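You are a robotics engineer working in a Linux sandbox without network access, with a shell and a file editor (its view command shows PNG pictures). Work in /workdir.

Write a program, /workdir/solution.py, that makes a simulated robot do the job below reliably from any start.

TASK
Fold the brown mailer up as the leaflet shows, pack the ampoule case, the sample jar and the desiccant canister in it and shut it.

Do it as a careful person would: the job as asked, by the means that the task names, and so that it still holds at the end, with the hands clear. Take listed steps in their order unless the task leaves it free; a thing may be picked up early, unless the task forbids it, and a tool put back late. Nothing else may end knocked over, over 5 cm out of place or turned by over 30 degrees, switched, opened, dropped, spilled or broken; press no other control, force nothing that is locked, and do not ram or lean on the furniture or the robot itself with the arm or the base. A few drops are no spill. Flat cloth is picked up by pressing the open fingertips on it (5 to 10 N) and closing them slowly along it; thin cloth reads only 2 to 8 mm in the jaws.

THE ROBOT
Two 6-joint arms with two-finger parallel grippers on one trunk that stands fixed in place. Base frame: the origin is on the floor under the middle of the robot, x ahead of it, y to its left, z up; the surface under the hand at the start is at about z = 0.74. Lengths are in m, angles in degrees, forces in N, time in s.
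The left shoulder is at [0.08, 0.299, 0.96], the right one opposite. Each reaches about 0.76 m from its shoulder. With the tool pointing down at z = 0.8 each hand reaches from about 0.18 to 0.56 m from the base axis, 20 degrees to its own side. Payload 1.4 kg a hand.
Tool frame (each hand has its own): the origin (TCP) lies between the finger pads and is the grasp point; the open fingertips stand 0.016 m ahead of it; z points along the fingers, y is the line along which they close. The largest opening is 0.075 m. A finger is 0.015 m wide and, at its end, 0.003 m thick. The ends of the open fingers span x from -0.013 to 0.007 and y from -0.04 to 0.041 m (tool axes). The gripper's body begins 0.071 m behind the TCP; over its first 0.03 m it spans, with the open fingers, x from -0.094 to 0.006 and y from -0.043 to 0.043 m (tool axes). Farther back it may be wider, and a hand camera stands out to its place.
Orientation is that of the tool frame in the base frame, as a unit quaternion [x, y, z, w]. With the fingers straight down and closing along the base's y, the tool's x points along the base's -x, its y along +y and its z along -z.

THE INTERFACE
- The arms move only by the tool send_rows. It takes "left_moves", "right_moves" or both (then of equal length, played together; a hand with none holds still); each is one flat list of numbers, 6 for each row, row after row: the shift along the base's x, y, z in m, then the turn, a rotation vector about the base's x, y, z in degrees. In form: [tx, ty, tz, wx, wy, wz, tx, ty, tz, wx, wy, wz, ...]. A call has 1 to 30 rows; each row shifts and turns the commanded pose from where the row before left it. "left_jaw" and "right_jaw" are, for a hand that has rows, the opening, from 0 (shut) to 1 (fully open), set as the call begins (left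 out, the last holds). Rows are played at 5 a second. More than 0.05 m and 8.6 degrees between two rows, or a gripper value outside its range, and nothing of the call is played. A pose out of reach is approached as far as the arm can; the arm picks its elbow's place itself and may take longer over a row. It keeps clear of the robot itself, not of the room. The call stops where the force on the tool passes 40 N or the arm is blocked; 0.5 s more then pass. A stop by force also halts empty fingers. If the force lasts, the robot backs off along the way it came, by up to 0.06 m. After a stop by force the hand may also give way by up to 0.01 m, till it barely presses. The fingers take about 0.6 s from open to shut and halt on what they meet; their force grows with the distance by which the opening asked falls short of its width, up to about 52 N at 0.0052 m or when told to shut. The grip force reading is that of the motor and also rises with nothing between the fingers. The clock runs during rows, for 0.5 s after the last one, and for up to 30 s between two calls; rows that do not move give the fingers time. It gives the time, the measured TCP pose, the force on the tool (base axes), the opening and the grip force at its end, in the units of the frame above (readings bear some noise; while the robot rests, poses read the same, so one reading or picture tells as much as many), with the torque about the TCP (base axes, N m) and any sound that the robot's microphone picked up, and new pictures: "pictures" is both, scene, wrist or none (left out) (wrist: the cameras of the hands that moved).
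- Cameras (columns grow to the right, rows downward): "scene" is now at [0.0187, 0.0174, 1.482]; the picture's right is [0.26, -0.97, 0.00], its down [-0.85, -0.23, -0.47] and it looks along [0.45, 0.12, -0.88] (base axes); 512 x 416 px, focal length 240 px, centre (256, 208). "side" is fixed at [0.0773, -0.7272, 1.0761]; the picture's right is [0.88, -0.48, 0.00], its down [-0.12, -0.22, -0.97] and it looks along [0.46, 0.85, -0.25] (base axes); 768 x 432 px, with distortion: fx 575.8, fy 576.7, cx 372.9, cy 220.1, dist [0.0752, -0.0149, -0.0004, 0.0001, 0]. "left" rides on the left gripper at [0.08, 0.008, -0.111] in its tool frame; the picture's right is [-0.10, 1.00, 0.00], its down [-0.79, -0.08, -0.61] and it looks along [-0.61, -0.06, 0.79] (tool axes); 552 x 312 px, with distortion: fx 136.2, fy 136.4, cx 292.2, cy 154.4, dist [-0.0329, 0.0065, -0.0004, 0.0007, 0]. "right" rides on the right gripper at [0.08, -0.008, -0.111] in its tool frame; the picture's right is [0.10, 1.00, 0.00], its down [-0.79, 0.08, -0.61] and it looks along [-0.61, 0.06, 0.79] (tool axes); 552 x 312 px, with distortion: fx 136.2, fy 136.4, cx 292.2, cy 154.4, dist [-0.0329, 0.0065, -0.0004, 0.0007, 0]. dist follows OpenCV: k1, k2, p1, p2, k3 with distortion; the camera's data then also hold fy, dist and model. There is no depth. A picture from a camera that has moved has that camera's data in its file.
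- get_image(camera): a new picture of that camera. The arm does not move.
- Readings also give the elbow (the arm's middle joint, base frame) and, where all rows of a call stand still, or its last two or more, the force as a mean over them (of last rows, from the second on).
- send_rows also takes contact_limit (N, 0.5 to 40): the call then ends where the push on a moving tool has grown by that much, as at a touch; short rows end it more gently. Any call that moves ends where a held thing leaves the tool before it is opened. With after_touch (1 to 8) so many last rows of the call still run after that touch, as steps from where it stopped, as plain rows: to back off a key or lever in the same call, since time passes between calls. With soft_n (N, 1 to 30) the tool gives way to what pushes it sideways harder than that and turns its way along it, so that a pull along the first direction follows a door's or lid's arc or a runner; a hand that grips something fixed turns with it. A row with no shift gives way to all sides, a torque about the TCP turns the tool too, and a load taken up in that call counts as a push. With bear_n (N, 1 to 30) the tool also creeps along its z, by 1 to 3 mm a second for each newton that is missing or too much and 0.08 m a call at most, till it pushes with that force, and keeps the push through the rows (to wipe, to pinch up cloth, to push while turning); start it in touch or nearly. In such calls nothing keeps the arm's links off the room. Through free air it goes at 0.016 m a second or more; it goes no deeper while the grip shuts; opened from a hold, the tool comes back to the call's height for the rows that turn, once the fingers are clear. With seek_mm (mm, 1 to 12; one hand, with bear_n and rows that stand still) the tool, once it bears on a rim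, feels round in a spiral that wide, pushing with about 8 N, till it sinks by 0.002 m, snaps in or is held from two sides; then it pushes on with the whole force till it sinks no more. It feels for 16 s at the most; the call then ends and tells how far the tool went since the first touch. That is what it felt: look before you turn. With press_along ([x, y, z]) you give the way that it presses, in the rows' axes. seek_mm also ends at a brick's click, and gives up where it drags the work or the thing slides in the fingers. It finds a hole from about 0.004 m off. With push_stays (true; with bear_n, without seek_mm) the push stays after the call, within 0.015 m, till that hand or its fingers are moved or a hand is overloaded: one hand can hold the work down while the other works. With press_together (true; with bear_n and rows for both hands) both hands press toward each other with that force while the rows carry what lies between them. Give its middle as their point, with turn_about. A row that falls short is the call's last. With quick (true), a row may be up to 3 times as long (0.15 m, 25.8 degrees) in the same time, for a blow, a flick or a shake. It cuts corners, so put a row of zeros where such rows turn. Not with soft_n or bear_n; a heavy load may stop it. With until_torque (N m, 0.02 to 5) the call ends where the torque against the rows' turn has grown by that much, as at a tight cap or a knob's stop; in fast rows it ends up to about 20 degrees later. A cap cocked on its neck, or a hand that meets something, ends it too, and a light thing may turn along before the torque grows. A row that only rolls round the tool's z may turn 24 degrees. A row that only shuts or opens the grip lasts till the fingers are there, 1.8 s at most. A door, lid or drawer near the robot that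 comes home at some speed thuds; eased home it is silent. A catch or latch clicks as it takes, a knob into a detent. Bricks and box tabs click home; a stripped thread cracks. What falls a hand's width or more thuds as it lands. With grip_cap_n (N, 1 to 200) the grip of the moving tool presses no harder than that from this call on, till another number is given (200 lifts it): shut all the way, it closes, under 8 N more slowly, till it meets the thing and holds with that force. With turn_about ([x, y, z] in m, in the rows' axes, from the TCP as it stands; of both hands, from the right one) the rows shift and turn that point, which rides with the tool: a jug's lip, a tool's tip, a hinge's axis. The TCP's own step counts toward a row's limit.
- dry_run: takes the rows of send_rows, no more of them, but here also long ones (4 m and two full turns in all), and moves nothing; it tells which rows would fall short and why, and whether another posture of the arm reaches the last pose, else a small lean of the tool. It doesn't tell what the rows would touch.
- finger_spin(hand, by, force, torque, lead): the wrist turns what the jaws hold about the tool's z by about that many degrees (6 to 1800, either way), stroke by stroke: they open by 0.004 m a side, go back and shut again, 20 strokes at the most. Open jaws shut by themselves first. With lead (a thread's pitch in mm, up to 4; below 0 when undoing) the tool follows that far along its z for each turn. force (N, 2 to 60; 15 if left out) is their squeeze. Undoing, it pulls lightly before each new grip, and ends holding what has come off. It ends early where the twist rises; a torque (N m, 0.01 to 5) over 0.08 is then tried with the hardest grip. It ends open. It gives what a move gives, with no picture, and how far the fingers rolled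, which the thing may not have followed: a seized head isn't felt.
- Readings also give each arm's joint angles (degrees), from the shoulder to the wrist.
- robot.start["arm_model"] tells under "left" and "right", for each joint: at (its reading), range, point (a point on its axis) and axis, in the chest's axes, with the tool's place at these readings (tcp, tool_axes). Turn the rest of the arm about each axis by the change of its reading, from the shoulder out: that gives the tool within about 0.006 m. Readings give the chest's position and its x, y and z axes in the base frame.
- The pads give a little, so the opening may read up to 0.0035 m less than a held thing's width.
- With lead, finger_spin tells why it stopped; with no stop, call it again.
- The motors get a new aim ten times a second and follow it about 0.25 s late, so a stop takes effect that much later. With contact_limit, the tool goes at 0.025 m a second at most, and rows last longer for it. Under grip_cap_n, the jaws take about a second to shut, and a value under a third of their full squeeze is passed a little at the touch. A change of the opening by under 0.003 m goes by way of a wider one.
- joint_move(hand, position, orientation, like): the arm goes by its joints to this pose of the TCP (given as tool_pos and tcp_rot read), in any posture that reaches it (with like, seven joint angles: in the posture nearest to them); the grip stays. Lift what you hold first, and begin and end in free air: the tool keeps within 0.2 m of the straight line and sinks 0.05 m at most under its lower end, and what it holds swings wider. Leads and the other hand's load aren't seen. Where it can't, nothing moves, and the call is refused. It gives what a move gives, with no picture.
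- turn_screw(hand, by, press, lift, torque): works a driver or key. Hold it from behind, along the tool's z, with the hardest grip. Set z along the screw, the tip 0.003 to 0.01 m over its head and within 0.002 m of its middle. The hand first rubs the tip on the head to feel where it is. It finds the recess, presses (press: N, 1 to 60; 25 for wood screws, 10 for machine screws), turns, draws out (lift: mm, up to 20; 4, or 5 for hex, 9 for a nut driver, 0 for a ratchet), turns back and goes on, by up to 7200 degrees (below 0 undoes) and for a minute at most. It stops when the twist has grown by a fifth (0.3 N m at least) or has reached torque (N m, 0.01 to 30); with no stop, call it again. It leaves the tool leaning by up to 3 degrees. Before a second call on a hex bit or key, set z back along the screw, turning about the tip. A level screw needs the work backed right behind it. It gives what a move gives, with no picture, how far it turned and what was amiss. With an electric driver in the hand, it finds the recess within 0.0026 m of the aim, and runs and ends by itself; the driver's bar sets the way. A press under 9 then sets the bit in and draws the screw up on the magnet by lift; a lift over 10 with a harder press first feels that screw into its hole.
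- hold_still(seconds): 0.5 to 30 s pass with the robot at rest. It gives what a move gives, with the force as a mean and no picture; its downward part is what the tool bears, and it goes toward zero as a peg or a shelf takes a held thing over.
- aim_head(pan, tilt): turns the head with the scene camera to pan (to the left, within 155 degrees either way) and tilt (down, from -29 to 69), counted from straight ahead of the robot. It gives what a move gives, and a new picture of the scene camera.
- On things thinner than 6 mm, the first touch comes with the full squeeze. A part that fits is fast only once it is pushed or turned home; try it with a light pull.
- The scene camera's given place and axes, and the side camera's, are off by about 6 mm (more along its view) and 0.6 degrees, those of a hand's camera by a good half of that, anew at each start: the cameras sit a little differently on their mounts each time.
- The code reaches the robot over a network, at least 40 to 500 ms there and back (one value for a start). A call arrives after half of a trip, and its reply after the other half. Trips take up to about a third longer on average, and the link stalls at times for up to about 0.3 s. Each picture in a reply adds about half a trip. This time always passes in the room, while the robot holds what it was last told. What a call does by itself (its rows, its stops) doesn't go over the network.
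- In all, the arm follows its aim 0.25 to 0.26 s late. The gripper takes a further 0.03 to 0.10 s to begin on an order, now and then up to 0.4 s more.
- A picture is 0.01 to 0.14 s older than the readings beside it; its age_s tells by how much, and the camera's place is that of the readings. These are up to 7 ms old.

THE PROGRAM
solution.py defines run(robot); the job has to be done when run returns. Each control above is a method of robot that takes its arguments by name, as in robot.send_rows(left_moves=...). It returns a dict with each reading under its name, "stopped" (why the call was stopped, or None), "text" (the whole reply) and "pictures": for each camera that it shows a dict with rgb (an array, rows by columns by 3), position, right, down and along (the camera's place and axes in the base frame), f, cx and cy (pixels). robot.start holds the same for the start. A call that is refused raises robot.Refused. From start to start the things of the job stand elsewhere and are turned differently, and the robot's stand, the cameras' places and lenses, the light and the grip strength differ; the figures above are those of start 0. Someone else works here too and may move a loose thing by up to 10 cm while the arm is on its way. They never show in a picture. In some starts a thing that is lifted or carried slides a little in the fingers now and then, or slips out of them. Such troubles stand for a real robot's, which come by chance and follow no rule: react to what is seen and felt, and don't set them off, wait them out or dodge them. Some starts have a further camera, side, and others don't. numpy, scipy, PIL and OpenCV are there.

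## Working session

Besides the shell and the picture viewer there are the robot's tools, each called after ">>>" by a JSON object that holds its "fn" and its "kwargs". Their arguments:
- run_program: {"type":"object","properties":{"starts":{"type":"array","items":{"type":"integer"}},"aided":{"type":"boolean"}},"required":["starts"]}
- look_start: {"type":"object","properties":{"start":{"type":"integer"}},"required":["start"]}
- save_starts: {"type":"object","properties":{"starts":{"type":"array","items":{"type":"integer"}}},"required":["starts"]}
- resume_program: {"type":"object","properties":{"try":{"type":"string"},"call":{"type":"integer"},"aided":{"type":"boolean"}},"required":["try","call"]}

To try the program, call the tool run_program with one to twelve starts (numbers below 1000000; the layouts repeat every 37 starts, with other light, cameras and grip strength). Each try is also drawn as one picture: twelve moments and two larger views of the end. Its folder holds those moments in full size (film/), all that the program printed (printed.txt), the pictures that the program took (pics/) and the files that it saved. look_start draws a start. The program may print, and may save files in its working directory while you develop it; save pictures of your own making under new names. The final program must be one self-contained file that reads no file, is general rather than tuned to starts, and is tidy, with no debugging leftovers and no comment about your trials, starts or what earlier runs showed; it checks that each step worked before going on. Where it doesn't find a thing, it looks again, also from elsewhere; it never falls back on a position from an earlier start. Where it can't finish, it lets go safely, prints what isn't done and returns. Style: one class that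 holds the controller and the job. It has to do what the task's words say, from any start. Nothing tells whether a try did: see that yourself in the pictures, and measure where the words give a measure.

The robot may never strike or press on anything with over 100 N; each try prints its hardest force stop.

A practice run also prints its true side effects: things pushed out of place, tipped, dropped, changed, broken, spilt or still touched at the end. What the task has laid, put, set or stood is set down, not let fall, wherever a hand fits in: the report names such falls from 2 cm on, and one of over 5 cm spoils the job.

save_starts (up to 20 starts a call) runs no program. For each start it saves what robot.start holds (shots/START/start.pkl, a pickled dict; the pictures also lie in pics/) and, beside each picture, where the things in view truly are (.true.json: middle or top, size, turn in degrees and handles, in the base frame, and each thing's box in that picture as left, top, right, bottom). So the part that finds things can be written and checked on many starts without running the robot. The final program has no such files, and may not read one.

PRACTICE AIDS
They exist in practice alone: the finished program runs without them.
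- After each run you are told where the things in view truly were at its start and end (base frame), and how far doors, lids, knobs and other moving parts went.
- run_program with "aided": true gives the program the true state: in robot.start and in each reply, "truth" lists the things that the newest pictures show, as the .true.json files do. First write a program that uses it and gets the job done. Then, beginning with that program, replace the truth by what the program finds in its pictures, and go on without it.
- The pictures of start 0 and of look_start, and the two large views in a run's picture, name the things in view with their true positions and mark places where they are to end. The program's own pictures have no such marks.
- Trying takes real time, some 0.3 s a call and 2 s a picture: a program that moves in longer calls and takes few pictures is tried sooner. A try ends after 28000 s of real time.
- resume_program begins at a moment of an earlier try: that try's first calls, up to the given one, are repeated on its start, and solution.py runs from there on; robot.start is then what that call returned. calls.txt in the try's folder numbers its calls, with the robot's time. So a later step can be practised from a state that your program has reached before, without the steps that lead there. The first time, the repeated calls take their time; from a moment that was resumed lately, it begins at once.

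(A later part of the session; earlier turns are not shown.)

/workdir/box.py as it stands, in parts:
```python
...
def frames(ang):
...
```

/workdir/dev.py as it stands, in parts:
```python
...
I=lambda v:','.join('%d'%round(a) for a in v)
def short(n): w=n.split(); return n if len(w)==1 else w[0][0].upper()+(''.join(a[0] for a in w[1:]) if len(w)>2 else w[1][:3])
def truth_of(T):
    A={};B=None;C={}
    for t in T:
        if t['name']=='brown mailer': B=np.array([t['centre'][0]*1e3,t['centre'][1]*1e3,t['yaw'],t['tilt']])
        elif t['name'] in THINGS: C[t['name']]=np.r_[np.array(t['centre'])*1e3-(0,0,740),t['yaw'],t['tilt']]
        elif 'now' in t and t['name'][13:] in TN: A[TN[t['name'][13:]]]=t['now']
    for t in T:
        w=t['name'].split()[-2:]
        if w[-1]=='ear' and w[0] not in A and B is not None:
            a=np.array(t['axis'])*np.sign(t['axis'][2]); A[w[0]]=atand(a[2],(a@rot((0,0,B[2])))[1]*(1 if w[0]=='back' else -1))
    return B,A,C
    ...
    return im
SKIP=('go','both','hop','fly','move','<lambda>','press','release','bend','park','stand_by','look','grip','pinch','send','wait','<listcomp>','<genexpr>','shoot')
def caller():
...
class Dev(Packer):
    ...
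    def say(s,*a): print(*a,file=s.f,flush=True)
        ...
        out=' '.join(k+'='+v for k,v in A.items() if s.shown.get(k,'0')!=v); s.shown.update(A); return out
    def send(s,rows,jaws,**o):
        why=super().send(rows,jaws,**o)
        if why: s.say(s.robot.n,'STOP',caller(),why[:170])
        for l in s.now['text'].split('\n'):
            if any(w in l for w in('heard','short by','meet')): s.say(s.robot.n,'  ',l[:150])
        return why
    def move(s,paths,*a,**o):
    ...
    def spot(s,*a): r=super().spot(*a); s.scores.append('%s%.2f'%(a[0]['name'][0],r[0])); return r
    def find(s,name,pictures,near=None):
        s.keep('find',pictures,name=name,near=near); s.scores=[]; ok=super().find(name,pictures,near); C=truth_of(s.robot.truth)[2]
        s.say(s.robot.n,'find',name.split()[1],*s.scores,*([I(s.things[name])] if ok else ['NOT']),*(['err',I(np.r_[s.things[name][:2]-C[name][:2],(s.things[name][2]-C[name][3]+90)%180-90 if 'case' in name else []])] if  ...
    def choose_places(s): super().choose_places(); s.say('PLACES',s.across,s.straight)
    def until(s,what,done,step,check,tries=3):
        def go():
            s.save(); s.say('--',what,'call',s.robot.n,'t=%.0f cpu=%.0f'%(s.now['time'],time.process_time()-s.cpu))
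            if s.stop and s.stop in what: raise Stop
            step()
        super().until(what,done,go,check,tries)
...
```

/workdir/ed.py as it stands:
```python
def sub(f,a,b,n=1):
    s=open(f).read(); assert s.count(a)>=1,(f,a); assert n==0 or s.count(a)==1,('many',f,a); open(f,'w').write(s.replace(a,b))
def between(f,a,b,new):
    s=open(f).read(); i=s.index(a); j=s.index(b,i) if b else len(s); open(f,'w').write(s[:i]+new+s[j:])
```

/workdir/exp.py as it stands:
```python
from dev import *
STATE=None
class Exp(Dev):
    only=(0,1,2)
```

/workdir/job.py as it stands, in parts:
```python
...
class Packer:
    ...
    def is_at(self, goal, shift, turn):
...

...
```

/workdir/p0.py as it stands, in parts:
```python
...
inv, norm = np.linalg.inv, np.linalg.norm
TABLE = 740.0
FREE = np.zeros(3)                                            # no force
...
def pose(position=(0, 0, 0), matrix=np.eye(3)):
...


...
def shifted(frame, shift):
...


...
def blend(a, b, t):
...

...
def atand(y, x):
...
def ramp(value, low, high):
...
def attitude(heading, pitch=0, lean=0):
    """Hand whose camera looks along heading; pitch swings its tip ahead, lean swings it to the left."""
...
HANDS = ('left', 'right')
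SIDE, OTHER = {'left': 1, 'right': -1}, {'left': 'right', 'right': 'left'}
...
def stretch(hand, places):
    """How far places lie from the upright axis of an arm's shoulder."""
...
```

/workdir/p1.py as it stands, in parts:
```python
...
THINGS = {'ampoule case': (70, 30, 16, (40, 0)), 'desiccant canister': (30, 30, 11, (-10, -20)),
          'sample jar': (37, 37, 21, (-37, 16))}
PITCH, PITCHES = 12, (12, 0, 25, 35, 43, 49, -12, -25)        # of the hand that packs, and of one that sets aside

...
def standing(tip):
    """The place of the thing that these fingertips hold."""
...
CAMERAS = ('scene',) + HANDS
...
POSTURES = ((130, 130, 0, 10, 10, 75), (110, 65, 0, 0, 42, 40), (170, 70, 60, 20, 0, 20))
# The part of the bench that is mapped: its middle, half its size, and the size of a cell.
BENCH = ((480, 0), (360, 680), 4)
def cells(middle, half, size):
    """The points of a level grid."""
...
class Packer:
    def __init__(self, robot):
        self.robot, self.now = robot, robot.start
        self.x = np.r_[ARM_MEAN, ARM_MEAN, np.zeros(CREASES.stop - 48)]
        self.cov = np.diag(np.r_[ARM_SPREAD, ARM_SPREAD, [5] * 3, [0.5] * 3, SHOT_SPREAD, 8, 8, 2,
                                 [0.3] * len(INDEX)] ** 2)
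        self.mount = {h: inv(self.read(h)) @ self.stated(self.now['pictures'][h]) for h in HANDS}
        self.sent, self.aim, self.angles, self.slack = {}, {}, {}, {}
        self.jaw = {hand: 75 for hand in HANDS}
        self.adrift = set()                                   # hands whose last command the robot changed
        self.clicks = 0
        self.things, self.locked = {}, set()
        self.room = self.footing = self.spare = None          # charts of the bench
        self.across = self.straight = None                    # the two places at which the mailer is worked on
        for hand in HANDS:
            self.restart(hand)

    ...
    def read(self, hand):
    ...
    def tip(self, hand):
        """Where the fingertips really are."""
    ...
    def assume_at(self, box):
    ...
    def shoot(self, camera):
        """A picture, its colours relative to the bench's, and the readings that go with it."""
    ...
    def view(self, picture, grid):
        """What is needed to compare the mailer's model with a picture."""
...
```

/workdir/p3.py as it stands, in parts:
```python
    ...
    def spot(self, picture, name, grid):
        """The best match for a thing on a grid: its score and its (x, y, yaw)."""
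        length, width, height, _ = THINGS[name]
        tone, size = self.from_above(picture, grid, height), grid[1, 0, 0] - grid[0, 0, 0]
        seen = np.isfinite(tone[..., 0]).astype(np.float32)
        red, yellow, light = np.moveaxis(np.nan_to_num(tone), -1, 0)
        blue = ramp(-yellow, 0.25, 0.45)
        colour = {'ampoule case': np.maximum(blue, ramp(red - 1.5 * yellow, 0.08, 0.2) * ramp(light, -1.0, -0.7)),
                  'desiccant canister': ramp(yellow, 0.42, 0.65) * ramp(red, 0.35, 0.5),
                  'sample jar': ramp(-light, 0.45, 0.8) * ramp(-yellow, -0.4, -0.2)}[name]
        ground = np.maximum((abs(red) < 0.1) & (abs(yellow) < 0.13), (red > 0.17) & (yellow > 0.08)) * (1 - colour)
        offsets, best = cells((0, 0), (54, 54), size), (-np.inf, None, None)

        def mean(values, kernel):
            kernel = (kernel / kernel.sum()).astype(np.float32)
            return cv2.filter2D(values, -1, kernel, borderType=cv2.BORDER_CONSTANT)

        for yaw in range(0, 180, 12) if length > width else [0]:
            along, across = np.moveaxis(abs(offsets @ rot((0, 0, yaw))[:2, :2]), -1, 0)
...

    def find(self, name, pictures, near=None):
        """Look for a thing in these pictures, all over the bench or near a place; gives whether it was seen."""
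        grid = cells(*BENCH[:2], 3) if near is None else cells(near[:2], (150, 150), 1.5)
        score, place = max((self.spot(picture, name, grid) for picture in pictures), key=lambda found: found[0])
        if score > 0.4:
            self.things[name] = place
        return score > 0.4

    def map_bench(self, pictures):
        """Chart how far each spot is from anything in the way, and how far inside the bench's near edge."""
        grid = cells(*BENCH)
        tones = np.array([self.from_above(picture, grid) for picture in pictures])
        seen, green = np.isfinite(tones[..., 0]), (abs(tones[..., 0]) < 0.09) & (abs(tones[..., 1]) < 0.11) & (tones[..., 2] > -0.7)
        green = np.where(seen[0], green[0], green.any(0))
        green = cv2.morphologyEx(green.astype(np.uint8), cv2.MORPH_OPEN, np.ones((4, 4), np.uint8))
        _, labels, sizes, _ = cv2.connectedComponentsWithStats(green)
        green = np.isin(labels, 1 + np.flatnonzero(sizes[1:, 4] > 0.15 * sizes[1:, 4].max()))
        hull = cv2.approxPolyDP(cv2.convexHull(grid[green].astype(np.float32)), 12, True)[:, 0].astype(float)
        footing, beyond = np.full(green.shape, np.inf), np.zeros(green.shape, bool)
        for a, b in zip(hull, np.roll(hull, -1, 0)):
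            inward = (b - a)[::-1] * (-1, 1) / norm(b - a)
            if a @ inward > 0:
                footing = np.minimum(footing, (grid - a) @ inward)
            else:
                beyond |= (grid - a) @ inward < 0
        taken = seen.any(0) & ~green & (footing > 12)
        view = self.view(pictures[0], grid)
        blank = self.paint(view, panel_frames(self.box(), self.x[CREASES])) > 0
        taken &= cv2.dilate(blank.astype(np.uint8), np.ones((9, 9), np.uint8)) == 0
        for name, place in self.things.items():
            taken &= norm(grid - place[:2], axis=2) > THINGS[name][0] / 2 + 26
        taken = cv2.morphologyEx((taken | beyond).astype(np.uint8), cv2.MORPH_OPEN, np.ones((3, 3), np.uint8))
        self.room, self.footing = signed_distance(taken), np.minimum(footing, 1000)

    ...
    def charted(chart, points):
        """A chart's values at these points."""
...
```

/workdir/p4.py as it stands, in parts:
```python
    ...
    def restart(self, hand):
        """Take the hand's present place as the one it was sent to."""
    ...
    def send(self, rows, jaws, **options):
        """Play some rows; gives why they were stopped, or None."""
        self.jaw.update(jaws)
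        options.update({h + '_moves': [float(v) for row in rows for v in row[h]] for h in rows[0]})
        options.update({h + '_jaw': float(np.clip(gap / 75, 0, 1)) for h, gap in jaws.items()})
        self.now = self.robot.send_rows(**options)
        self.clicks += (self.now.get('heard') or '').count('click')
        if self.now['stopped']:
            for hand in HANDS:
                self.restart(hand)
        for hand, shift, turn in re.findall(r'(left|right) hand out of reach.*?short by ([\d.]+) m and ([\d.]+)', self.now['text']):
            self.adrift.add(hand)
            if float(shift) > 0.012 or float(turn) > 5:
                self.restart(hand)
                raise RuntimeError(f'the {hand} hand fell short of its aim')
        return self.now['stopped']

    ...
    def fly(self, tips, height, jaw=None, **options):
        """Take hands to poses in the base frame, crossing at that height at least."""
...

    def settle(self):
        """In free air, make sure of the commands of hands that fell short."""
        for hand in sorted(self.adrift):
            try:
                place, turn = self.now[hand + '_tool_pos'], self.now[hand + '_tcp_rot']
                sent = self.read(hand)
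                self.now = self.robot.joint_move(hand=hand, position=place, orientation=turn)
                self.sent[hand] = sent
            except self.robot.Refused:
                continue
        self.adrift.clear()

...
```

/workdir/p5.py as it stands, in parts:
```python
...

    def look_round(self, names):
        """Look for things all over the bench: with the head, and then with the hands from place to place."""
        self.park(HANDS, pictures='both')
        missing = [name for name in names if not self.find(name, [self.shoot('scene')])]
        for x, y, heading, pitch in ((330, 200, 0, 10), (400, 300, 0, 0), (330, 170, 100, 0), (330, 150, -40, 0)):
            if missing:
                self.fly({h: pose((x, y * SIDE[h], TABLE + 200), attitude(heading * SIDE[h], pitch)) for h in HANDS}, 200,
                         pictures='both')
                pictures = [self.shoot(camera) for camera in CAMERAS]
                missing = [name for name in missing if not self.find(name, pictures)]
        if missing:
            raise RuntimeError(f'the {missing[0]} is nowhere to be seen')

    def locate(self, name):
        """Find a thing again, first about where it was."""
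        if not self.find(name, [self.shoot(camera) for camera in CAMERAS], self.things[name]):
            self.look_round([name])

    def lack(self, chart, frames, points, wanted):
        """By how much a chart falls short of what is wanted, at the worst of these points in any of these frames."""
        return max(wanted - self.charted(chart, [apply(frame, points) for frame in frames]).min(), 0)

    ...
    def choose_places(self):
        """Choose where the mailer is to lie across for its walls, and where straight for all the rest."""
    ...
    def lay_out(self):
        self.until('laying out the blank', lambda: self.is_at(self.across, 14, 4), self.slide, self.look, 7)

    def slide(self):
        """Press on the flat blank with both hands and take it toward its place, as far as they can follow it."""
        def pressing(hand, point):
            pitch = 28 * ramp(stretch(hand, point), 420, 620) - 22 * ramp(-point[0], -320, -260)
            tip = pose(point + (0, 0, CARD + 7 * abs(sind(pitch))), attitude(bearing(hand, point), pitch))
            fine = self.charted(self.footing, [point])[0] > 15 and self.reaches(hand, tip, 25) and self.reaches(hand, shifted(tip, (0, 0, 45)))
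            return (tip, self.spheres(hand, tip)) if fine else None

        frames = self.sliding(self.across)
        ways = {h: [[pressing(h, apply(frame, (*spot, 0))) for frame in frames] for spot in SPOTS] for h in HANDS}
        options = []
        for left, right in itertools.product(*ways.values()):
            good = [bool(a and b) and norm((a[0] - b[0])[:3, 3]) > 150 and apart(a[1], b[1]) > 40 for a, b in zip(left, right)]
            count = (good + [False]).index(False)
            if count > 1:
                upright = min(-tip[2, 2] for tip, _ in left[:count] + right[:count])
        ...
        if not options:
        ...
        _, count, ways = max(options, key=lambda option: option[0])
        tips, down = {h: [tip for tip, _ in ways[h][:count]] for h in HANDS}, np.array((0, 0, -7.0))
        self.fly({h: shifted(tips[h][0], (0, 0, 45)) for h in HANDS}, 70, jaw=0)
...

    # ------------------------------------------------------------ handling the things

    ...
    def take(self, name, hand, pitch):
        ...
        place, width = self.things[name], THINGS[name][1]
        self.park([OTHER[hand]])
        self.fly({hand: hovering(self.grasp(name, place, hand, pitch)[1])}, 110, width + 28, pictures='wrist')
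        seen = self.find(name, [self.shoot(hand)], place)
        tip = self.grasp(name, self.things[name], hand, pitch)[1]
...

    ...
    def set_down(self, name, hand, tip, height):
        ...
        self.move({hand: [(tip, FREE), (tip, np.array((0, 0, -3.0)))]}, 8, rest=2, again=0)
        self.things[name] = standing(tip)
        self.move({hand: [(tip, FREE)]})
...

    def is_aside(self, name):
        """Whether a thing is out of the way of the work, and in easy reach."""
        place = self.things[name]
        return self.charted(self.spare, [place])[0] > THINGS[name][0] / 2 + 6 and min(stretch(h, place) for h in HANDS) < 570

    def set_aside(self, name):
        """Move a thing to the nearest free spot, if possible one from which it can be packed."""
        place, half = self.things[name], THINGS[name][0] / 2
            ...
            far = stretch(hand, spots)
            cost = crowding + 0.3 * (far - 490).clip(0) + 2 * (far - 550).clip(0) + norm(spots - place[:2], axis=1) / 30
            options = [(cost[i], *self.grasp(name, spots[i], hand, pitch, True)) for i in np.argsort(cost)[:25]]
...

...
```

```bash
cd /workdir; python - <<'E'
from ed import *
between('p5.py',"        tips, down = ","    # ------------------------------------------------------------ handling",'''        self.drag({h: [tip for tip, _ in ways[h][:count]] for h in HANDS})
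        self.assume_at(frames[count - 1])

    def drag(self, tips):
        """Press with both hands and take them along together, pulling as hard as the bench's friction needs."""
        down = np.array((0, 0, -5.0))

        def pulling(a, b):
            shift = (b - a)[:3, 3] * (1, 1, 0)
            return [(blend(a, b, t), down + 3 * shift / (norm(shift) + 1)) for t in (1 / 3, 2 / 3, 1)]

        self.fly({h: shifted(tips[h][0], (0, 0, 45)) for h in HANDS}, 70, jaw=0)
        self.move({h: [(shifted(tips[h][0], (0, 0, 8)), FREE), (tips[h][0], FREE), (tips[h][0], down)] for h in HANDS}, 15)
        self.move({h: sum(map(pulling, tips[h], tips[h][1:]), []) for h in HANDS}, rest=1, again=0)
        for _ in range(3):
            lag = {h: (tips[h][-1] - self.tip(h))[:3, 3] * (1, 1, 0) for h in HANDS}
            if max(map(norm, lag.values())) > 6:
                self.move({h: [(tips[h][-1], self.aim[h][1] + 0.13 * lag[h])] for h in HANDS}, rest=1, again=0)
        self.move({h: [(tips[h][-1], down), (tips[h][-1], FREE), (shifted(tips[h][-1], (0, 0, 45)), FREE)] for h in HANDS})

''')
sub('p5.py',"self.is_at(self.across, 14, 4)","self.is_at(self.across, 16, 5)")
between('p5.py',"    def look_round(","    def lack(",'''    def look_round(self, names):
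        """Look for things all over the bench: with the head, and then with the hands from place to place."""
        self.park(HANDS, pictures='both')
        scores = {name: self.find(name, [self.shoot('scene')]) for name in names}
        for x, y, heading in OUTLOOKS:
            unsure = [name for name in names if scores[name] < SURE]
            if unsure:
                self.fly({h: pose((x, y * SIDE[h], TABLE + 200), attitude(heading * SIDE[h])) for h in HANDS}, 200, pictures='both')
                pictures = [self.shoot(camera) for camera in CAMERAS]
                scores.update({name: self.find(name, pictures, to_beat=scores[name]) for name in unsure})
        for name in names:
            if scores[name] <= LIKELY:
                raise RuntimeError(f'the {name} is nowhere to be seen')

    def locate(self, name):
        """Find a thing again, first about where it was."""
        if self.find(name, [self.shoot(camera) for camera in CAMERAS], self.things[name]) <= LIKELY:
            self.look_round([name])

''')
between('p3.py',"    def find(","    def map_bench",'''    def find(self, name, pictures, near=None, to_beat=LIKELY):
        """Look for a thing all over the bench or near a place, and note where it is if the score beats the given one."""
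        grid = cells((460, 60), (340, 540), 3) if near is None else cells(near[:2], (150, 150), 1.5)
        score, place = max((self.spot(picture, name, grid) for picture in pictures), key=lambda found: found[0])
        if score > to_beat:
            self.things[name] = place
        return max(score, to_beat)

''')
sub('p3.py',"ramp(yellow, 0.42, 0.65) * ramp(red, 0.35, 0.5),","1.2 * ramp(yellow, 0.42, 0.65) * ramp(red, 0.35, 0.5),")
sub('p3.py',"(yellow > 0.08)) * (1 - colour)","(yellow > 0.08)) * (1 - colour).clip(0)")
sub('p5.py',"seen = self.find(name, [self.shoot(hand)], place)","seen = self.find(name, [self.shoot(hand)], place) > LIKELY")
sub('p1.py',"PITCH, PITCHES =","LIKELY, SURE = 0.55, 0.75                                     # scores of a match\nPITCH, PITCHES =")
sub('p1.py',"# The part of the bench","# Places from which the hands look for a thing that the head does not see: x, y and heading.\nOUTLOOKS = ((330, 170, 100), (330, 200, 0), (400, 280, 10), (330, 150, -40))\n# The part of the bench")
between('p5.py',"    def is_aside(","    def set_aside",'''    def is_aside(self, name):
        """Whether a thing is out of the way of the work and in easy reach, or as nearly so as it could be put."""
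        place = self.things[name]
        return (self.charted(self.spare, [place])[0] > THINGS[name][0] / 2 + 6 and min(stretch(h, place) for h in HANDS) < 610
                or name in self.put and norm(place[:2] - self.put[name][:2]) < 15)

''')
sub('p5.py',"0.3 * (far - 490).clip(0) + 2 * (far - 550).clip(0)","0.2 * (far - 490).clip(0) + 2 * (far - 590).clip(0)")
sub('p5.py',"self.things[name] = standing(tip)","self.things[name] = self.put[name] = standing(tip)")
sub('p1.py',"self.things, self.locked = {}, set()","self.things, self.put, self.locked = {}, {}, set()")
sub('p4.py' if 'def send' in open('p4.py').read() else 'p3.py',"""        if self.now['stopped']:
            for hand in HANDS:
""","""        if self.now['stopped']:
            self.adrift.update(HANDS)
            for hand in HANDS:
""")
between('p4.py',"    def settle(","    def until(",'''    def settle(self, hands):
        """In free air, make sure of the commands of hands that were stopped or fell short."""
        for hand in self.adrift.intersection(hands):
            self.restart(hand)
            self.now = self.robot.joint_move(hand=hand, position=self.now[hand + '_tool_pos'],
                                             orientation=self.now[hand + '_tcp_rot'], like=self.now[hand + '_joint angles'])
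            self.adrift.remove(hand)

    def park(self, hands, **options):
        """Take hands out of the way, and out of the head camera's view."""
        self.fly({h: pose((330, 292 * SIDE[h], TABLE + 320), attitude(0, 28)) for h in hands}, 190, **options)
        self.settle(hands)

    def stand_by(self, hands=HANDS, height=130):
        """Take hands beside the mailer, where their cameras see it."""
        box = self.box()
        x, y = np.clip(box[:2, 3], (350, -40), (450, 130))
        self.fly({h: pose((x, y + SIDE[h] * (170 + 120 * max(SIDE[h] * box[1, 1], 0)), TABLE + height),
                          attitude(-60 * SIDE[h], 10)) for h in hands}, 110, pictures='both')
        self.settle(hands)

''')
sub('p5.py',"self.park([OTHER[hand]])\n        self.fly({hand: hov","self.park(sorted(self.adrift | {OTHER[hand]}))\n        self.fly({hand: hov")
sub('dev.py',"def find(s,name,pictures,near=None):","def find(s,name,pictures,near=None,to_beat=LIKELY):")
sub('dev.py',"ok=super().find(name,pictures,near); C=","r=super().find(name,pictures,near,to_beat); ok=r>to_beat; C=")
sub('dev.py',"if ok and name in C else [])); return ok","if ok and name in C else [])); return r")
sub('dev.py',"            a=np.array(t['axis'])*np.sign(t['axis'][2]); A[w[0]]=atand(","            a=np.array(t['axis'])*np.sign(t['axis'][2]+1e-9)\n            if a[2]>.03: A[w[0]]=atand(")
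sub('dev.py',"    def choose_places(s)","    def settle(s,hands):\n        a=s.adrift&set(hands); super().settle(hands)\n        if a: s.say(s.robot.n,'settle',*[h[0]+' '+I((s.read(h)-s.sent[h])[:3,3]) for h in a],s.now['stopped'] or '')\n    def choose_places(s)")
sub('dev.py',"'<genexpr>','shoot')","'<genexpr>','shoot','until')")
E
sh mk.sh; python -c "import dev"; sed -i 's/only=.*/only=(0,1,2,3,4)/' exp.py
```

```text
(no output)
```

>>> {"fn": "run_program", "kwargs": {"starts": [0,6,23,32], "aided": true}}

```text
start 0: the program ran to its end; ended at 197 s after 76 calls; force stops 1, the hardest at 40 N; side effects: none; picture: runs/063_start0/film.png
truly, at the start (base frame, m): brown mailer middle [0.449, 0.107, 0.742], turned -72.0 degrees; ampoule case middle [0.337, -0.204, 0.749], turned 98.0 degrees; brown mailer inside top [0.453, 0.108, 0.743], turned -72.0 degrees; sample jar middle [0.33, 0.352, 0.752], turned -32.0 degrees; desiccant canister middle [0.508, 0.336, 0.748], turned 88.0 degrees; brown mailer right front ear middle [0.407, -0.026, 0.741], turned to -0.0 degrees (shut 90.0, open 0.0); brown mailer front wall middle [0.371, 0.082, 0.741], turned to 0.0 degrees (shut 90.0, open 0.0); brown mailer left inner wall middle [0.391, 0.285, 0.742], turned to 0.0 degrees (shut 90.0, open 0.0); brown mailer left wall top middle [0.401, 0.254, 0.742], turned to -0.0 degrees (shut 90.0, open 0.0); brown mailer left front ear middle [0.336, 0.19, 0.741], turned to -0.0 degrees (shut 90.0, open 0.0); brown mailer right outer wall middle [0.487, -0.009, 0.742], turned to 0.0 degrees (shut 90.0, open 0.0); brown mailer left outer wall middle [0.411, 0.224, 0.742], turned to -0.0 degrees (shut 90.0, open 0.0); brown mailer right wall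 top middle [0.497, -0.04, 0.742], turned to 0.0 degrees (shut 90.0, open 0.0); brown mailer right inner wall middle [0.507, -0.07, 0.742], turned to 0.0 degrees (shut 90.0, open 0.0); brown mailer left back ear middle [0.492, 0.241, 0.742], turned to 0.0 degrees (shut 90.0, open 0.0); brown mailer right back ear middle [0.562, 0.025, 0.742], turned to 0.0 degrees (shut 90.0, open 0.0)
truly, at the end (base frame, m): brown mailer middle [0.426, 0.08, 0.742], turned -176.0 degrees; ampoule case middle [0.304, -0.259, 0.749], turned 9.0 degrees; brown mailer inside top [0.426, 0.076, 0.743], turned -176.0 degrees; sample jar middle [0.33, 0.352, 0.752], turned -32.0 degrees; desiccant canister middle [0.508, 0.336, 0.748], turned 88.0 degrees; brown mailer tuck flap middle [0.441, -0.159, 0.766], turned to 1.2 degrees (shut 90.0, open 0.0); brown mailer front wall middle [0.423, 0.131, 0.77], turned to 95.8 degrees (shut 90.0, open 0.0); brown mailer right front ear middle [0.315, 0.14, 0.771], turned to -43.1 degrees (shut 90.0, open 0.0); brown mailer right outer wall middle [0.304, 0.072, 0.742], turned to 0.1 degrees (shut 90.0, open 0.0); brown mailer lid middle [0.436, -0.083, 0.751], turned to 10.7 degrees (shut 90.0, open 0.0); brown mailer back wall middle [0.431, -0.003, 0.741], turned to -0.0 degrees (shut 90.0, open 0.0); brown mailer left front ear middle [0.529, 0.154, 0.771], turned to -43.1 degrees (shut 90.0, open 0.0); brown mailer right wall top middle [0.271, 0.07, 0.742], turned to 0.4 degrees (shut 90.0, open 0.0); brown mailer right lid wing middle [0.333, -0.09, 0.751], turned to -0.0 degrees (shut 90.0, open 0.0); brown mailer right back ear middle [0.318, -0.009, 0.742], turned to 0.1 degrees (shut 90.0, open 0.0); hose plug middle [0.44, -0.455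, 0.747], turned -180.0 degrees
truly, parts that move: brown mailer right front ear turns from 90 (shut) to 0 (open) degrees: -0 at the start, -75.9 to 0.2 on the way, -43.1 at the end; brown mailer front wall turns from 90 (shut) to 0 (open) degrees: 0 at the start, 0 to 160.2 on the way, 95.8 at the end; brown mailer left inner wall turns from 90 (shut) to 0 (open) degrees: 0 at the start, 0 to 0.3 on the way, 0.2 at the end; brown mailer left wall top turns from 90 (shut) to 0 (open) degrees: -0 at the start, -0.2 to -0 on the way, -0.2 at the end; brown mailer left front ear turns from 90 (shut) to 0 (open) degrees: -0 at the start, -75.9 to 0.1 on the way, -43.1 at the end; brown mailer right outer wall turns from 90 (shut) to 0 (open) degrees: 0 at the start, 0 to 2.9 on the way, 0.1 at the end; brown mailer left outer wall turns from 90 (shut) to 0 (open) degrees: -0 at the start, -0.1 to 2.6 on the way, 0.1 at the end; brown mailer right wall top turns from 90 (shut) to 0 (open) degrees: 0 at the start, 0 to 0.5 on the way, 0.4 at the end
Setback with the back wall: stopped in row 6 (right hand): the force on the tool passed its limit at 40 N (the readings are from after the stop); the commanded pose is now the measured one
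Gave up: stopped in row 3 (right hand): the arm was blocked; the commanded pose is now the measured one. Not done: raising the front and back walls, turning the mailer.
The hands could not be taken clear: stopped in row 3 (right hand): the arm was blocked; the commanded pose is now the measured one.

start 6: the program ran to its end; ended at 275 s after 91 calls; force stops 0; side effects: none; picture: runs/063_start6/film.png
truly, at the start (base frame, m): brown mailer middle [0.247, 0.033, 0.741], turned -111.0 degrees; ampoule case middle [0.232, -0.244, 0.749], turned -32.0 degrees; brown mailer inside top [0.251, 0.032, 0.743], turned -111.0 degrees; sample jar middle [0.187, 0.215, 0.752], turned 166.0 degrees; desiccant canister middle [0.316, 0.301, 0.748], turned 20.0 degrees; brown mailer right back ear middle [0.283, -0.102, 0.741], turned to 0.0 degrees (shut 90.0, open 0.0); brown mailer back wall middle [0.325, 0.004, 0.741], turned to -0.0 degrees (shut 90.0, open 0.0); brown mailer right outer wall middle [0.204, -0.081, 0.741], turned to -0.0 degrees (shut 90.0, open 0.0); brown mailer right wall top middle [0.192, -0.111, 0.741], turned to 0.0 degrees (shut 90.0, open 0.0); brown mailer right lid wing middle [0.365, -0.122, 0.741], turned to 0.0 degrees (shut 90.0, open 0.0); brown mailer lid middle [0.401, -0.025, 0.741], turned to -0.0 degrees (shut 90.0, open 0.0); brown mailer right inner wall middle [0.181, -0.141, 0.741], turned to 0.0 degrees (shut 90.0, open 0.0); brown mailer right front ear middle [0.131, -0.044, 0.741], turned to -0.0 degrees (shut 90.0, open 0.0); brown mailer front wall middle [0.17, 0.063, 0.741], turned to -0.0 degrees (shut 90.0, open 0.0); brown mailer left inner wall middle [0.314, 0.208, 0.741], turned to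 0.0 degrees (shut 90.0, open 0.0); brown mailer left wall top middle [0.302, 0.178, 0.741], turned to 0.0 degrees (shut 90.0, open 0.0)
truly, at the end (base frame, m): brown mailer middle [0.425, 0.057, 0.741], turned -90.0 degrees; ampoule case middle [0.232, -0.244, 0.749], turned -32.0 degrees; brown mailer inside top [0.429, 0.057, 0.743], turned -90.0 degrees; sample jar middle [0.187, 0.215, 0.752], turned 166.0 degrees; desiccant canister middle [0.321, 0.34, 0.748], turned 28.0 degrees; brown mailer left front ear middle [0.356, 0.165, 0.77], turned to -41.5 degrees (shut 90.0, open 0.0); brown mailer left lid wing middle [0.52, 0.16, 0.835], turned to 0.2 degrees (shut 90.0, open 0.0); brown mailer left inner wall middle [0.425, 0.244, 0.742], turned to -0.0 degrees (shut 90.0, open 0.0); brown mailer left wall top middle [0.425, 0.212, 0.742], turned to 0.2 degrees (shut 90.0, open 0.0); brown mailer left outer wall middle [0.425, 0.18, 0.742], turned to 0.3 degrees (shut 90.0, open 0.0); hose plug middle [0.34, -0.455, 0.747], turned -180.0 degrees; brown mailer left back ear middle [0.495, 0.165, 0.769], turned to -42.3 degrees (shut 90.0, open 0.0); brown mailer front wall middle [0.372, 0.057, 0.77], turned to 92.3 degrees (shut 90.0, open 0.0); brown mailer right inner wall middle [0.425, -0.129, 0.742], turned to 0.0 degrees (shut 90.0, open 0.0); brown mailer lid middle [0.52, 0.057, 0.834], turned to -47.3 degrees (shut 90.0, open 0.0); hose plug middle [0.295, -0.495, 0.747], turned -180.0 degrees
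truly, parts that move: brown mailer right back ear turns from 90 (shut) to 0 (open) degrees: 0 at the start, -75 to 0.3 on the way, -42.4 at the end; brown mailer back wall turns from 90 (shut) to 0 (open) degrees: -0 at the start, -1.6 to 159.9 on the way, 88.6 at the end; brown mailer right outer wall turns from 90 (shut) to 0 (open) degrees: -0 at the start, -0 to 3.1 on the way, 0 at the end; brown mailer right wall top turns from 90 (shut) to 0 (open) degrees: 0 at the start, 0 to 0 on the way, 0 at the end; brown mailer right lid wing turns from 90 (shut) to 0 (open) degrees: 0 at the start, 0 to 0.2 on the way, 0.2 at the end; brown mailer lid turns from 90 (shut) to 0 (open) degrees: -0 at the start, -82.9 to 43.4 on the way, -47.3 at the end; brown mailer right inner wall turns from 90 (shut) to 0 (open) degrees: 0 at the start, 0 to 0 on the way, 0 at the end; brown mailer right front ear turns from 90 (shut) to 0 (open) degrees: -0 at the start, -73.5 to 0.1 on the way, -41.5 at the end
The mailer is folded, packed and shut.

start 23: the program ran to its end; ended at 352 s after 127 calls; force stops 1, the hardest at 40 N; side effects: sample dry on the floor; sample jar broken; spilled 4 ml or g; something was spilt; picture: runs/063_start23/film.png
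truly, at the start (base frame, m): brown mailer middle [0.423, 0.011, 0.741], turned -143.0 degrees; ampoule case middle [0.402, -0.285, 0.749], turned 38.0 degrees; brown mailer inside top [0.425, 0.008, 0.743], turned -143.0 degrees; sample jar middle [0.676, 0.238, 0.752], turned 163.0 degrees; desiccant canister middle [0.708, 0.101, 0.748], turned -58.0 degrees; brown mailer right inner wall middle [0.273, -0.1, 0.741], turned to 0.0 degrees (shut 90.0, open 0.0); brown mailer right wall top middle [0.298, -0.081, 0.741], turned to 0.0 degrees (shut 90.0, open 0.0); brown mailer right outer wall middle [0.324, -0.062, 0.741], turned to -0.0 degrees (shut 90.0, open 0.0); brown mailer right back ear middle [0.38, -0.122, 0.741], turned to 0.0 degrees (shut 90.0, open 0.0); brown mailer right front ear middle [0.283, 0.009, 0.741], turned to -0.0 degrees (shut 90.0, open 0.0); brown mailer right lid wing middle [0.438, -0.183, 0.741], turned to 0.0 degrees (shut 90.0, open 0.0); brown mailer front wall middle [0.373, 0.078, 0.741], turned to -0.0 degrees (shut 90.0, open 0.0); brown mailer back wall middle [0.472, -0.056, 0.741], turned to -0.0 degrees (shut 90.0, open 0.0); brown mailer left front ear middle [0.465, 0.144, 0.741], turned to -0.0 degrees (shut 90.0, open 0.0); brown mailer lid middle [0.521, -0.121, 0.741], turned to -0.0 degrees (shut 90.0, open 0.0); brown mailer tuck flap middle [0.567, -0.183, 0.741], turned to -0.0 degrees (shut 90.0, open 0.0)
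truly, at the end (base frame, m): brown mailer middle [0.448, -0.039, 0.741], turned -91.0 degrees; ampoule case middle [0.357, -0.472, 0.749], turned -60.0 degrees; brown mailer inside top [0.452, -0.039, 0.743], turned -91.0 degrees; sample jar middle [-4.666, 6.082, -59.988], turned 67.0 degrees; desiccant canister middle [0.918, -0.06, 0.008], turned 139.0 degrees; brown mailer right front ear middle [0.384, -0.15, 0.769], turned to -24.3 degrees (shut 90.0, open 0.0); brown mailer right inner wall middle [0.447, -0.226, 0.743], turned to -0.0 degrees (shut 90.0, open 0.0); brown mailer right wall top middle [0.447, -0.194, 0.742], turned to -0.0 degrees (shut 90.0, open 0.0); brown mailer right lid wing middle [0.556, -0.143, 0.826], turned to 0.0 degrees (shut 90.0, open 0.0); brown mailer left front ear middle [0.381, 0.07, 0.769], turned to -37.6 degrees (shut 90.0, open 0.0); brown mailer right outer wall middle [0.447, -0.162, 0.742], turned to 0.7 degrees (shut 90.0, open 0.0); brown mailer left inner wall middle [0.45, 0.148, 0.742], turned to 0.4 degrees (shut 90.0, open 0.0); brown mailer right back ear middle [0.52, -0.148, 0.766], turned to -37.7 degrees (shut 90.0, open 0.0); brown mailer left wall top middle [0.45, 0.116, 0.742], turned to 0.5 degrees (shut 90.0, open 0.0); hose plug middle [0.131, -0.421, 0.747], turned 135.0 degrees; brown mailer front wall middle [0.394, -0.039, 0.77], turned to 89.8 degrees (shut 90.0, open 0.0)
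truly, parts that move: brown mailer right inner wall turns from 90 (shut) to 0 (open) degrees: 0 at the start, 0 to 0 on the way, -0 at the end; brown mailer right wall top turns from 90 (shut) to 0 (open) degrees: 0 at the start, 0 to 0 on the way, -0 at the end; brown mailer right outer wall turns from 90 (shut) to 0 (open) degrees: -0 at the start, -0.1 to 3.4 on the way, 0.7 at the end; brown mailer right back ear turns from 90 (shut) to 0 (open) degrees: 0 at the start, -76.4 to 0.7 on the way, -37.7 at the end; brown mailer right front ear turns from 90 (shut) to 0 (open) degrees: -0 at the start, -77.5 to 0.3 on the way, -24.3 at the end; brown mailer right lid wing turns from 90 (shut) to 0 (open) degrees: 0 at the start, -0.3 to 0.1 on the way, 0 at the end; brown mailer front wall turns from 90 (shut) to 0 (open) degrees: -0 at the start, -0 to 160.7 on the way, 89.8 at the end; brown mailer back wall turns from 90 (shut) to 0 (open) degrees: -0 at the start, -1.5 to 160.4 on the way, 80.9 at the end
Setback with the back wall: stopped in row 7 (left hand): the force on the tool passed its limit at 40 N (the readings are from after the stop); the commanded pose is now the measured one
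Setback with turning the mailer: the fingers did not meet the card
The mailer is folded, packed and shut.

start 32: the program ran to its end; ended at 314 s after 99 calls; force stops 0; side effects: none; picture: runs/063_start32/film.png
truly, at the start (base frame, m): brown mailer middle [0.421, 0.021, 0.741], turned -73.0 degrees; ampoule case middle [0.439, -0.334, 0.749], turned 146.0 degrees; brown mailer inside top [0.425, 0.022, 0.743], turned -73.0 degrees; sample jar middle [0.526, 0.402, 0.752], turned 171.0 degrees; desiccant canister middle [0.417, 0.345, 0.748], turned -171.0 degrees; brown mailer left inner wall middle [0.365, 0.199, 0.741], turned to 0.0 degrees (shut 90.0, open 0.0); brown mailer left wall top middle [0.375, 0.169, 0.741], turned to 0.0 degrees (shut 90.0, open 0.0); brown mailer front wall middle [0.342, -0.004, 0.741], turned to 0.0 degrees (shut 90.0, open 0.0); brown mailer left outer wall middle [0.384, 0.138, 0.741], turned to -0.0 degrees (shut 90.0, open 0.0); brown mailer left front ear middle [0.309, 0.105, 0.741], turned to -0.0 degrees (shut 90.0, open 0.0); brown mailer right front ear middle [0.377, -0.112, 0.741], turned to -0.0 degrees (shut 90.0, open 0.0); brown mailer left back ear middle [0.465, 0.154, 0.741], turned to 0.0 degrees (shut 90.0, open 0.0); brown mailer right outer wall middle [0.457, -0.096, 0.741], turned to -0.0 degrees (shut 90.0, open 0.0); brown mailer right wall top middle [0.467, -0.127, 0.741], turned to 0.0 degrees (shut 90.0, open 0.0); brown mailer left lid wing middle [0.547, 0.169, 0.741], turned to 0.0 degrees (shut 90.0, open 0.0); brown mailer right inner wall middle [0.477, -0.157, 0.741], turned to 0.0 degrees (shut 90.0, open 0.0)
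truly, at the end (base frame, m): brown mailer middle [0.434, 0.059, 0.741], turned -90.0 degrees; ampoule case middle [0.406, -0.367, 0.749], turned 169.0 degrees; brown mailer inside top [0.438, 0.059, 0.743], turned -90.0 degrees; sample jar middle [0.526, 0.402, 0.752], turned 171.0 degrees; desiccant canister middle [0.417, 0.345, 0.748], turned -171.0 degrees; brown mailer left front ear middle [0.366, 0.167, 0.77], turned to -42.8 degrees (shut 90.0, open 0.0); brown mailer left lid wing middle [0.531, 0.162, 0.835], turned to 0.1 degrees (shut 90.0, open 0.0); brown mailer left inner wall middle [0.435, 0.246, 0.742], turned to -0.0 degrees (shut 90.0, open 0.0); brown mailer left wall top middle [0.435, 0.214, 0.742], turned to 0.2 degrees (shut 90.0, open 0.0); brown mailer left outer wall middle [0.435, 0.182, 0.742], turned to 0.3 degrees (shut 90.0, open 0.0); brown mailer left back ear middle [0.506, 0.167, 0.768], turned to -41.0 degrees (shut 90.0, open 0.0); brown mailer front wall middle [0.382, 0.06, 0.77], turned to 92.5 degrees (shut 90.0, open 0.0); brown mailer lid middle [0.53, 0.059, 0.834], turned to -45.8 degrees (shut 90.0, open 0.0); brown mailer right inner wall middle [0.434, -0.127, 0.742], turned to -0.0 degrees (shut 90.0, open 0.0); brown mailer right front ear middle [0.365, -0.048, 0.77], turned to -42.9 degrees (shut 90.0, open 0.0); brown mailer tuck flap middle [0.589, 0.059, 0.885], turned to -1.2 degrees (shut 90.0, open 0.0)
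truly, parts that move: brown mailer left inner wall turns from 90 (shut) to 0 (open) degrees: 0 at the start, 0 to 0 on the way, -0 at the end; brown mailer left wall top turns from 90 (shut) to 0 (open) degrees: 0 at the start, 0 to 0.3 on the way, 0.2 at the end; brown mailer front wall turns from 90 (shut) to 0 (open) degrees: 0 at the start, 0 to 160.1 on the way, 92.5 at the end; brown mailer left outer wall turns from 90 (shut) to 0 (open) degrees: -0 at the start, -0 to 2.7 on the way, 0.3 at the end; brown mailer left front ear turns from 90 (shut) to 0 (open) degrees: -0 at the start, -75.5 to 0.1 on the way, -42.8 at the end; brown mailer right front ear turns from 90 (shut) to 0 (open) degrees: -0 at the start, -75.5 to 0.2 on the way, -42.9 at the end; brown mailer left back ear turns from 90 (shut) to 0 (open) degrees: 0 at the start, -73.5 to 0.1 on the way, -41 at the end; brown mailer right outer wall turns from 90 (shut) to 0 (open) degrees: -0 at the start, -0 to 3.1 on the way, 0 at the end
The mailer is folded, packed and shut.
```

```bash
cd /workdir; cat > lg.sh <<'E'
# lg.sh RUN START FROM TO
awk -v a=${3:-0} -v b=${4:-9999} '{n=$1+0; if(n>0)c=n; if(c>=a&&c<=b)print}' runs/$1_start$2/out.txt | grep -v " fit \|let_go grip" | sed 's/stopped in row/row/; s/the force on the tool passed its limit at//; s/(the readings are from after the stop)//; s/; the commanded pose is now.*//' | cut -c1-${W:-200}
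E
sh lg.sh 063 0 17
```

```text
17 SEE 453,109,-72 err 4,2,0 s:259/260/283 l:205/210/291 r:206/209/286 1.2s 
== stage 2 call 17 t=52
-- laying out the blank call 17 t=52 cpu=15
19 drag L -185,2,3 e0,2,0 F0,0,-5 R 125,0,8 e3,0,3 F0,0,-5 
21 drag L 6,129,6 e-1,-6,0 F3,3,-7 R 30,-166,5 e4,5,1 F-4,0,-6 M=418,63,-140/0
22 drag L 6,130,6 e-1,-5,1 F4,4,-7 R 30,-166,5 e4,5,1 F-4,-1,-6 
23 drag L 16,146,7 e8,11,2 F2,1,-4 R 26,-168,5 e0,3,1 F-4,-1,-7 M=416,65,-141/0
24 drag L 16,146,6 e9,11,1 F0,-1,-3 R 26,-168,5 e0,4,1 F-4,-1,-6 
25 drag L 6,133,43 e-2,-2,-7 F-1,-1,2 R 27,-169,50 e2,2,1 F-1,0,-2 M=415,65,-141/0
26 SEARCH 420,65,-141
26 SEE 419,67,-141 err 4,2,0 s:282/283/284 l:209/211/280 r:192/195/284 3.3s 
-- laying out the blank call 26 t=76 cpu=20
28 drag L 1,-81,2 e1,-1,-1 F0,0,-4 R 101,176,6 e1,1,3 F0,0,-6 
29 drag L -63,-68,3 e6,-4,0 F-3,2,-6 R 164,68,4 e-6,-1,1 F1,-2,-6 M=421,81,-166/0
30 drag L -70,-61,3 e-1,2,0 F-3,2,-5 R 165,68,4 e-5,-1,1 F2,-2,-5 M=423,80,-167/0
31 drag L -69,-61,48 e0,3,0 F0,0,0 R 169,71,47 e-1,1,-1 F0,0,-1 
32 SEARCH 430,80,-168
32 SEE 427,82,-167 err 4,2,0 s:283/285/290 l:211/213/281 r:168/172/278 1.7s 
-- laying out the blank call 32 t=94 cpu=24
34 drag L 1,-81,3 e1,-1,0 F0,0,-4 R 100,175,4 e0,0,1 F0,0,-6 
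35 drag L -18,-80,3 e5,-5,0 F-3,1,-5 R 129,149,4 e-4,-1,1 F2,-2,-6 M=424,82,-175/0
36 drag L -25,-75,3 e-3,0,0 F-3,1,-5 R 131,149,4 e-2,-1,1 F3,-2,-6 M=426,80,-176/0
37 drag L -21,-72,47 e2,3,-1 F0,-1,1 R 132,151,47 e-1,1,-1 F0,0,0 
38 SEE 430,82,184 err 4,2,0 s:285/288/291 l:209/211/279 r:172/174/279 0.8s 
== stage 3 call 38 t=109
-- the front wall call 38 t=109 cpu=25
40 under_lid/press L 32,-72,3 e2,0,-2 F0,0,-20 
41 lift_end R 30,270,1 e0,0,1 F0,-9,-3 
42 lift_end R 30,230,110 e0,16,-9 F0,-10,-4 back=4 lid=35 tuck=7
43 lift_end R 28,287,26 e-2,4,1 F0,-1,-1 back=0 lid=13 tuck=1
44 under_lid R 33,252,5 e3,2,-1 F-1,-1,0 
45 crease_front R 26,19,261 e-4,0,2 F0,-1,0 back=13 front=53 lid=30 Rout=3 tuck=2 M=425,102,-176/53
46 crease_front R 28,282,56 e-2,0,0 F-1,0,-1 back=0 front=14 Lout=3 lid=13 tuck=1 M=426,81,-176/14
47 crease_front/release L 34,-72,36 e4,0,2 F0,0,-2 back=-1 front=17 Lout=0 lid=11 Rout=0 M=426,80,-177/0
48 SEE 430,83,184 err 4,3,1 front=19(17) lid=11(11) back=-0(-1) Lfe=1(0) Rfe=-1(0) s:284/286/290 l:176/183/278 r:160/163/274 1.9s 
-- the front wall call 48 t=137 cpu=28
50 fold_front/press R 30,18,8 e0,2,3 F0,-2,-21 back=0 M=426,80,-176/0
51 fold_front L 34,-101,11 e4,-2,-1 F0,1,0 front=20
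52 overfold/bend L 34,-89,34 e4,6,5 F-1,1,2 front=45 M=426,80,-177/0
53 overfold/bend L 34,-80,40 e4,-8,-7 F-1,5,2 front=58
54 overfold/bend L 34,-61,45 e4,0,-5 F1,4,3 front=82
55 overfold/bend L 33,-41,44 e3,-2,-4 F0,3,0 front=107
56 overfold/bend L 33,-26,36 e3,-3,-3 F0,3,-2 front=129
57 overfold L 33,-20,32 e3,-3,-4 F1,7,-7 front=138 Lfe=-6 Rfe=-6
58 overfold L 32,-15,26 e2,-2,-5 F1,12,-19 front=147 Lfe=-27 Rfe=-27
61 overfold L 29,-71,47 e-1,2,3 F0,-1,0 front=96 Lfe=-43 Rfe=-43 M=426,80,-176/0
62 fold_front L 31,-86,82 e1,-1,2 F-1,1,-1 
64 SEE 430,82,184 err 4,2,0 front=95(96) lid=11(11) back=-0(0) Lfe=-41(-43) Rfe=-43(-43) s:304/329/334 l:196/206/319 r:164/166/293 1.9s 
-- the back wall call 64 t=178 cpu=30
66 under_lid/press L 31,-21,2 e1,1,-1 F0,0,-14 
67 STOP under_lid row 6 (right hand):  40 N 
67 under_lid R 27,270,4 e-3,20,-2 F0,0,0 
!! Setback with the back wall: row 6 (right hand):  40 N 
68 let_go L 33,-22,3 e0,0,0 F0,0,0 R 27,270,4 e0,0,0 F0,0,0 
71 let_go/release L 34,-25,69 e1,-2,-4 F1,0,2 R 32,314,40 e5,-13,-5 F-2,5,3 
72 STOP look_at_back/stand_by row 3 (right hand): the arm was blocked
72 look_at_back/stand_by L 34,-23,103 e45,147,-27 F0,0,0 R 33,315,68 e15,25,-62 F0,0,0 
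!! Gave up: row 3 (right hand): the arm was blocked
73 let_go L 34,-23,103 e0,0,0 F0,0,0 R 33,315,68 e0,0,0 F0,0,0 
76 STOP let_go/release row 3 (right hand): the arm was blocked
76 let_go/release L 36,-25,145 e2,-2,-28 F0,0,0 R 39,322,86 e10,-51,-22 F0,0,0 
!! The hands could not be taken clear: row 3 (right hand): the arm was blocked
END call 76 t=197 cpu=30 
```

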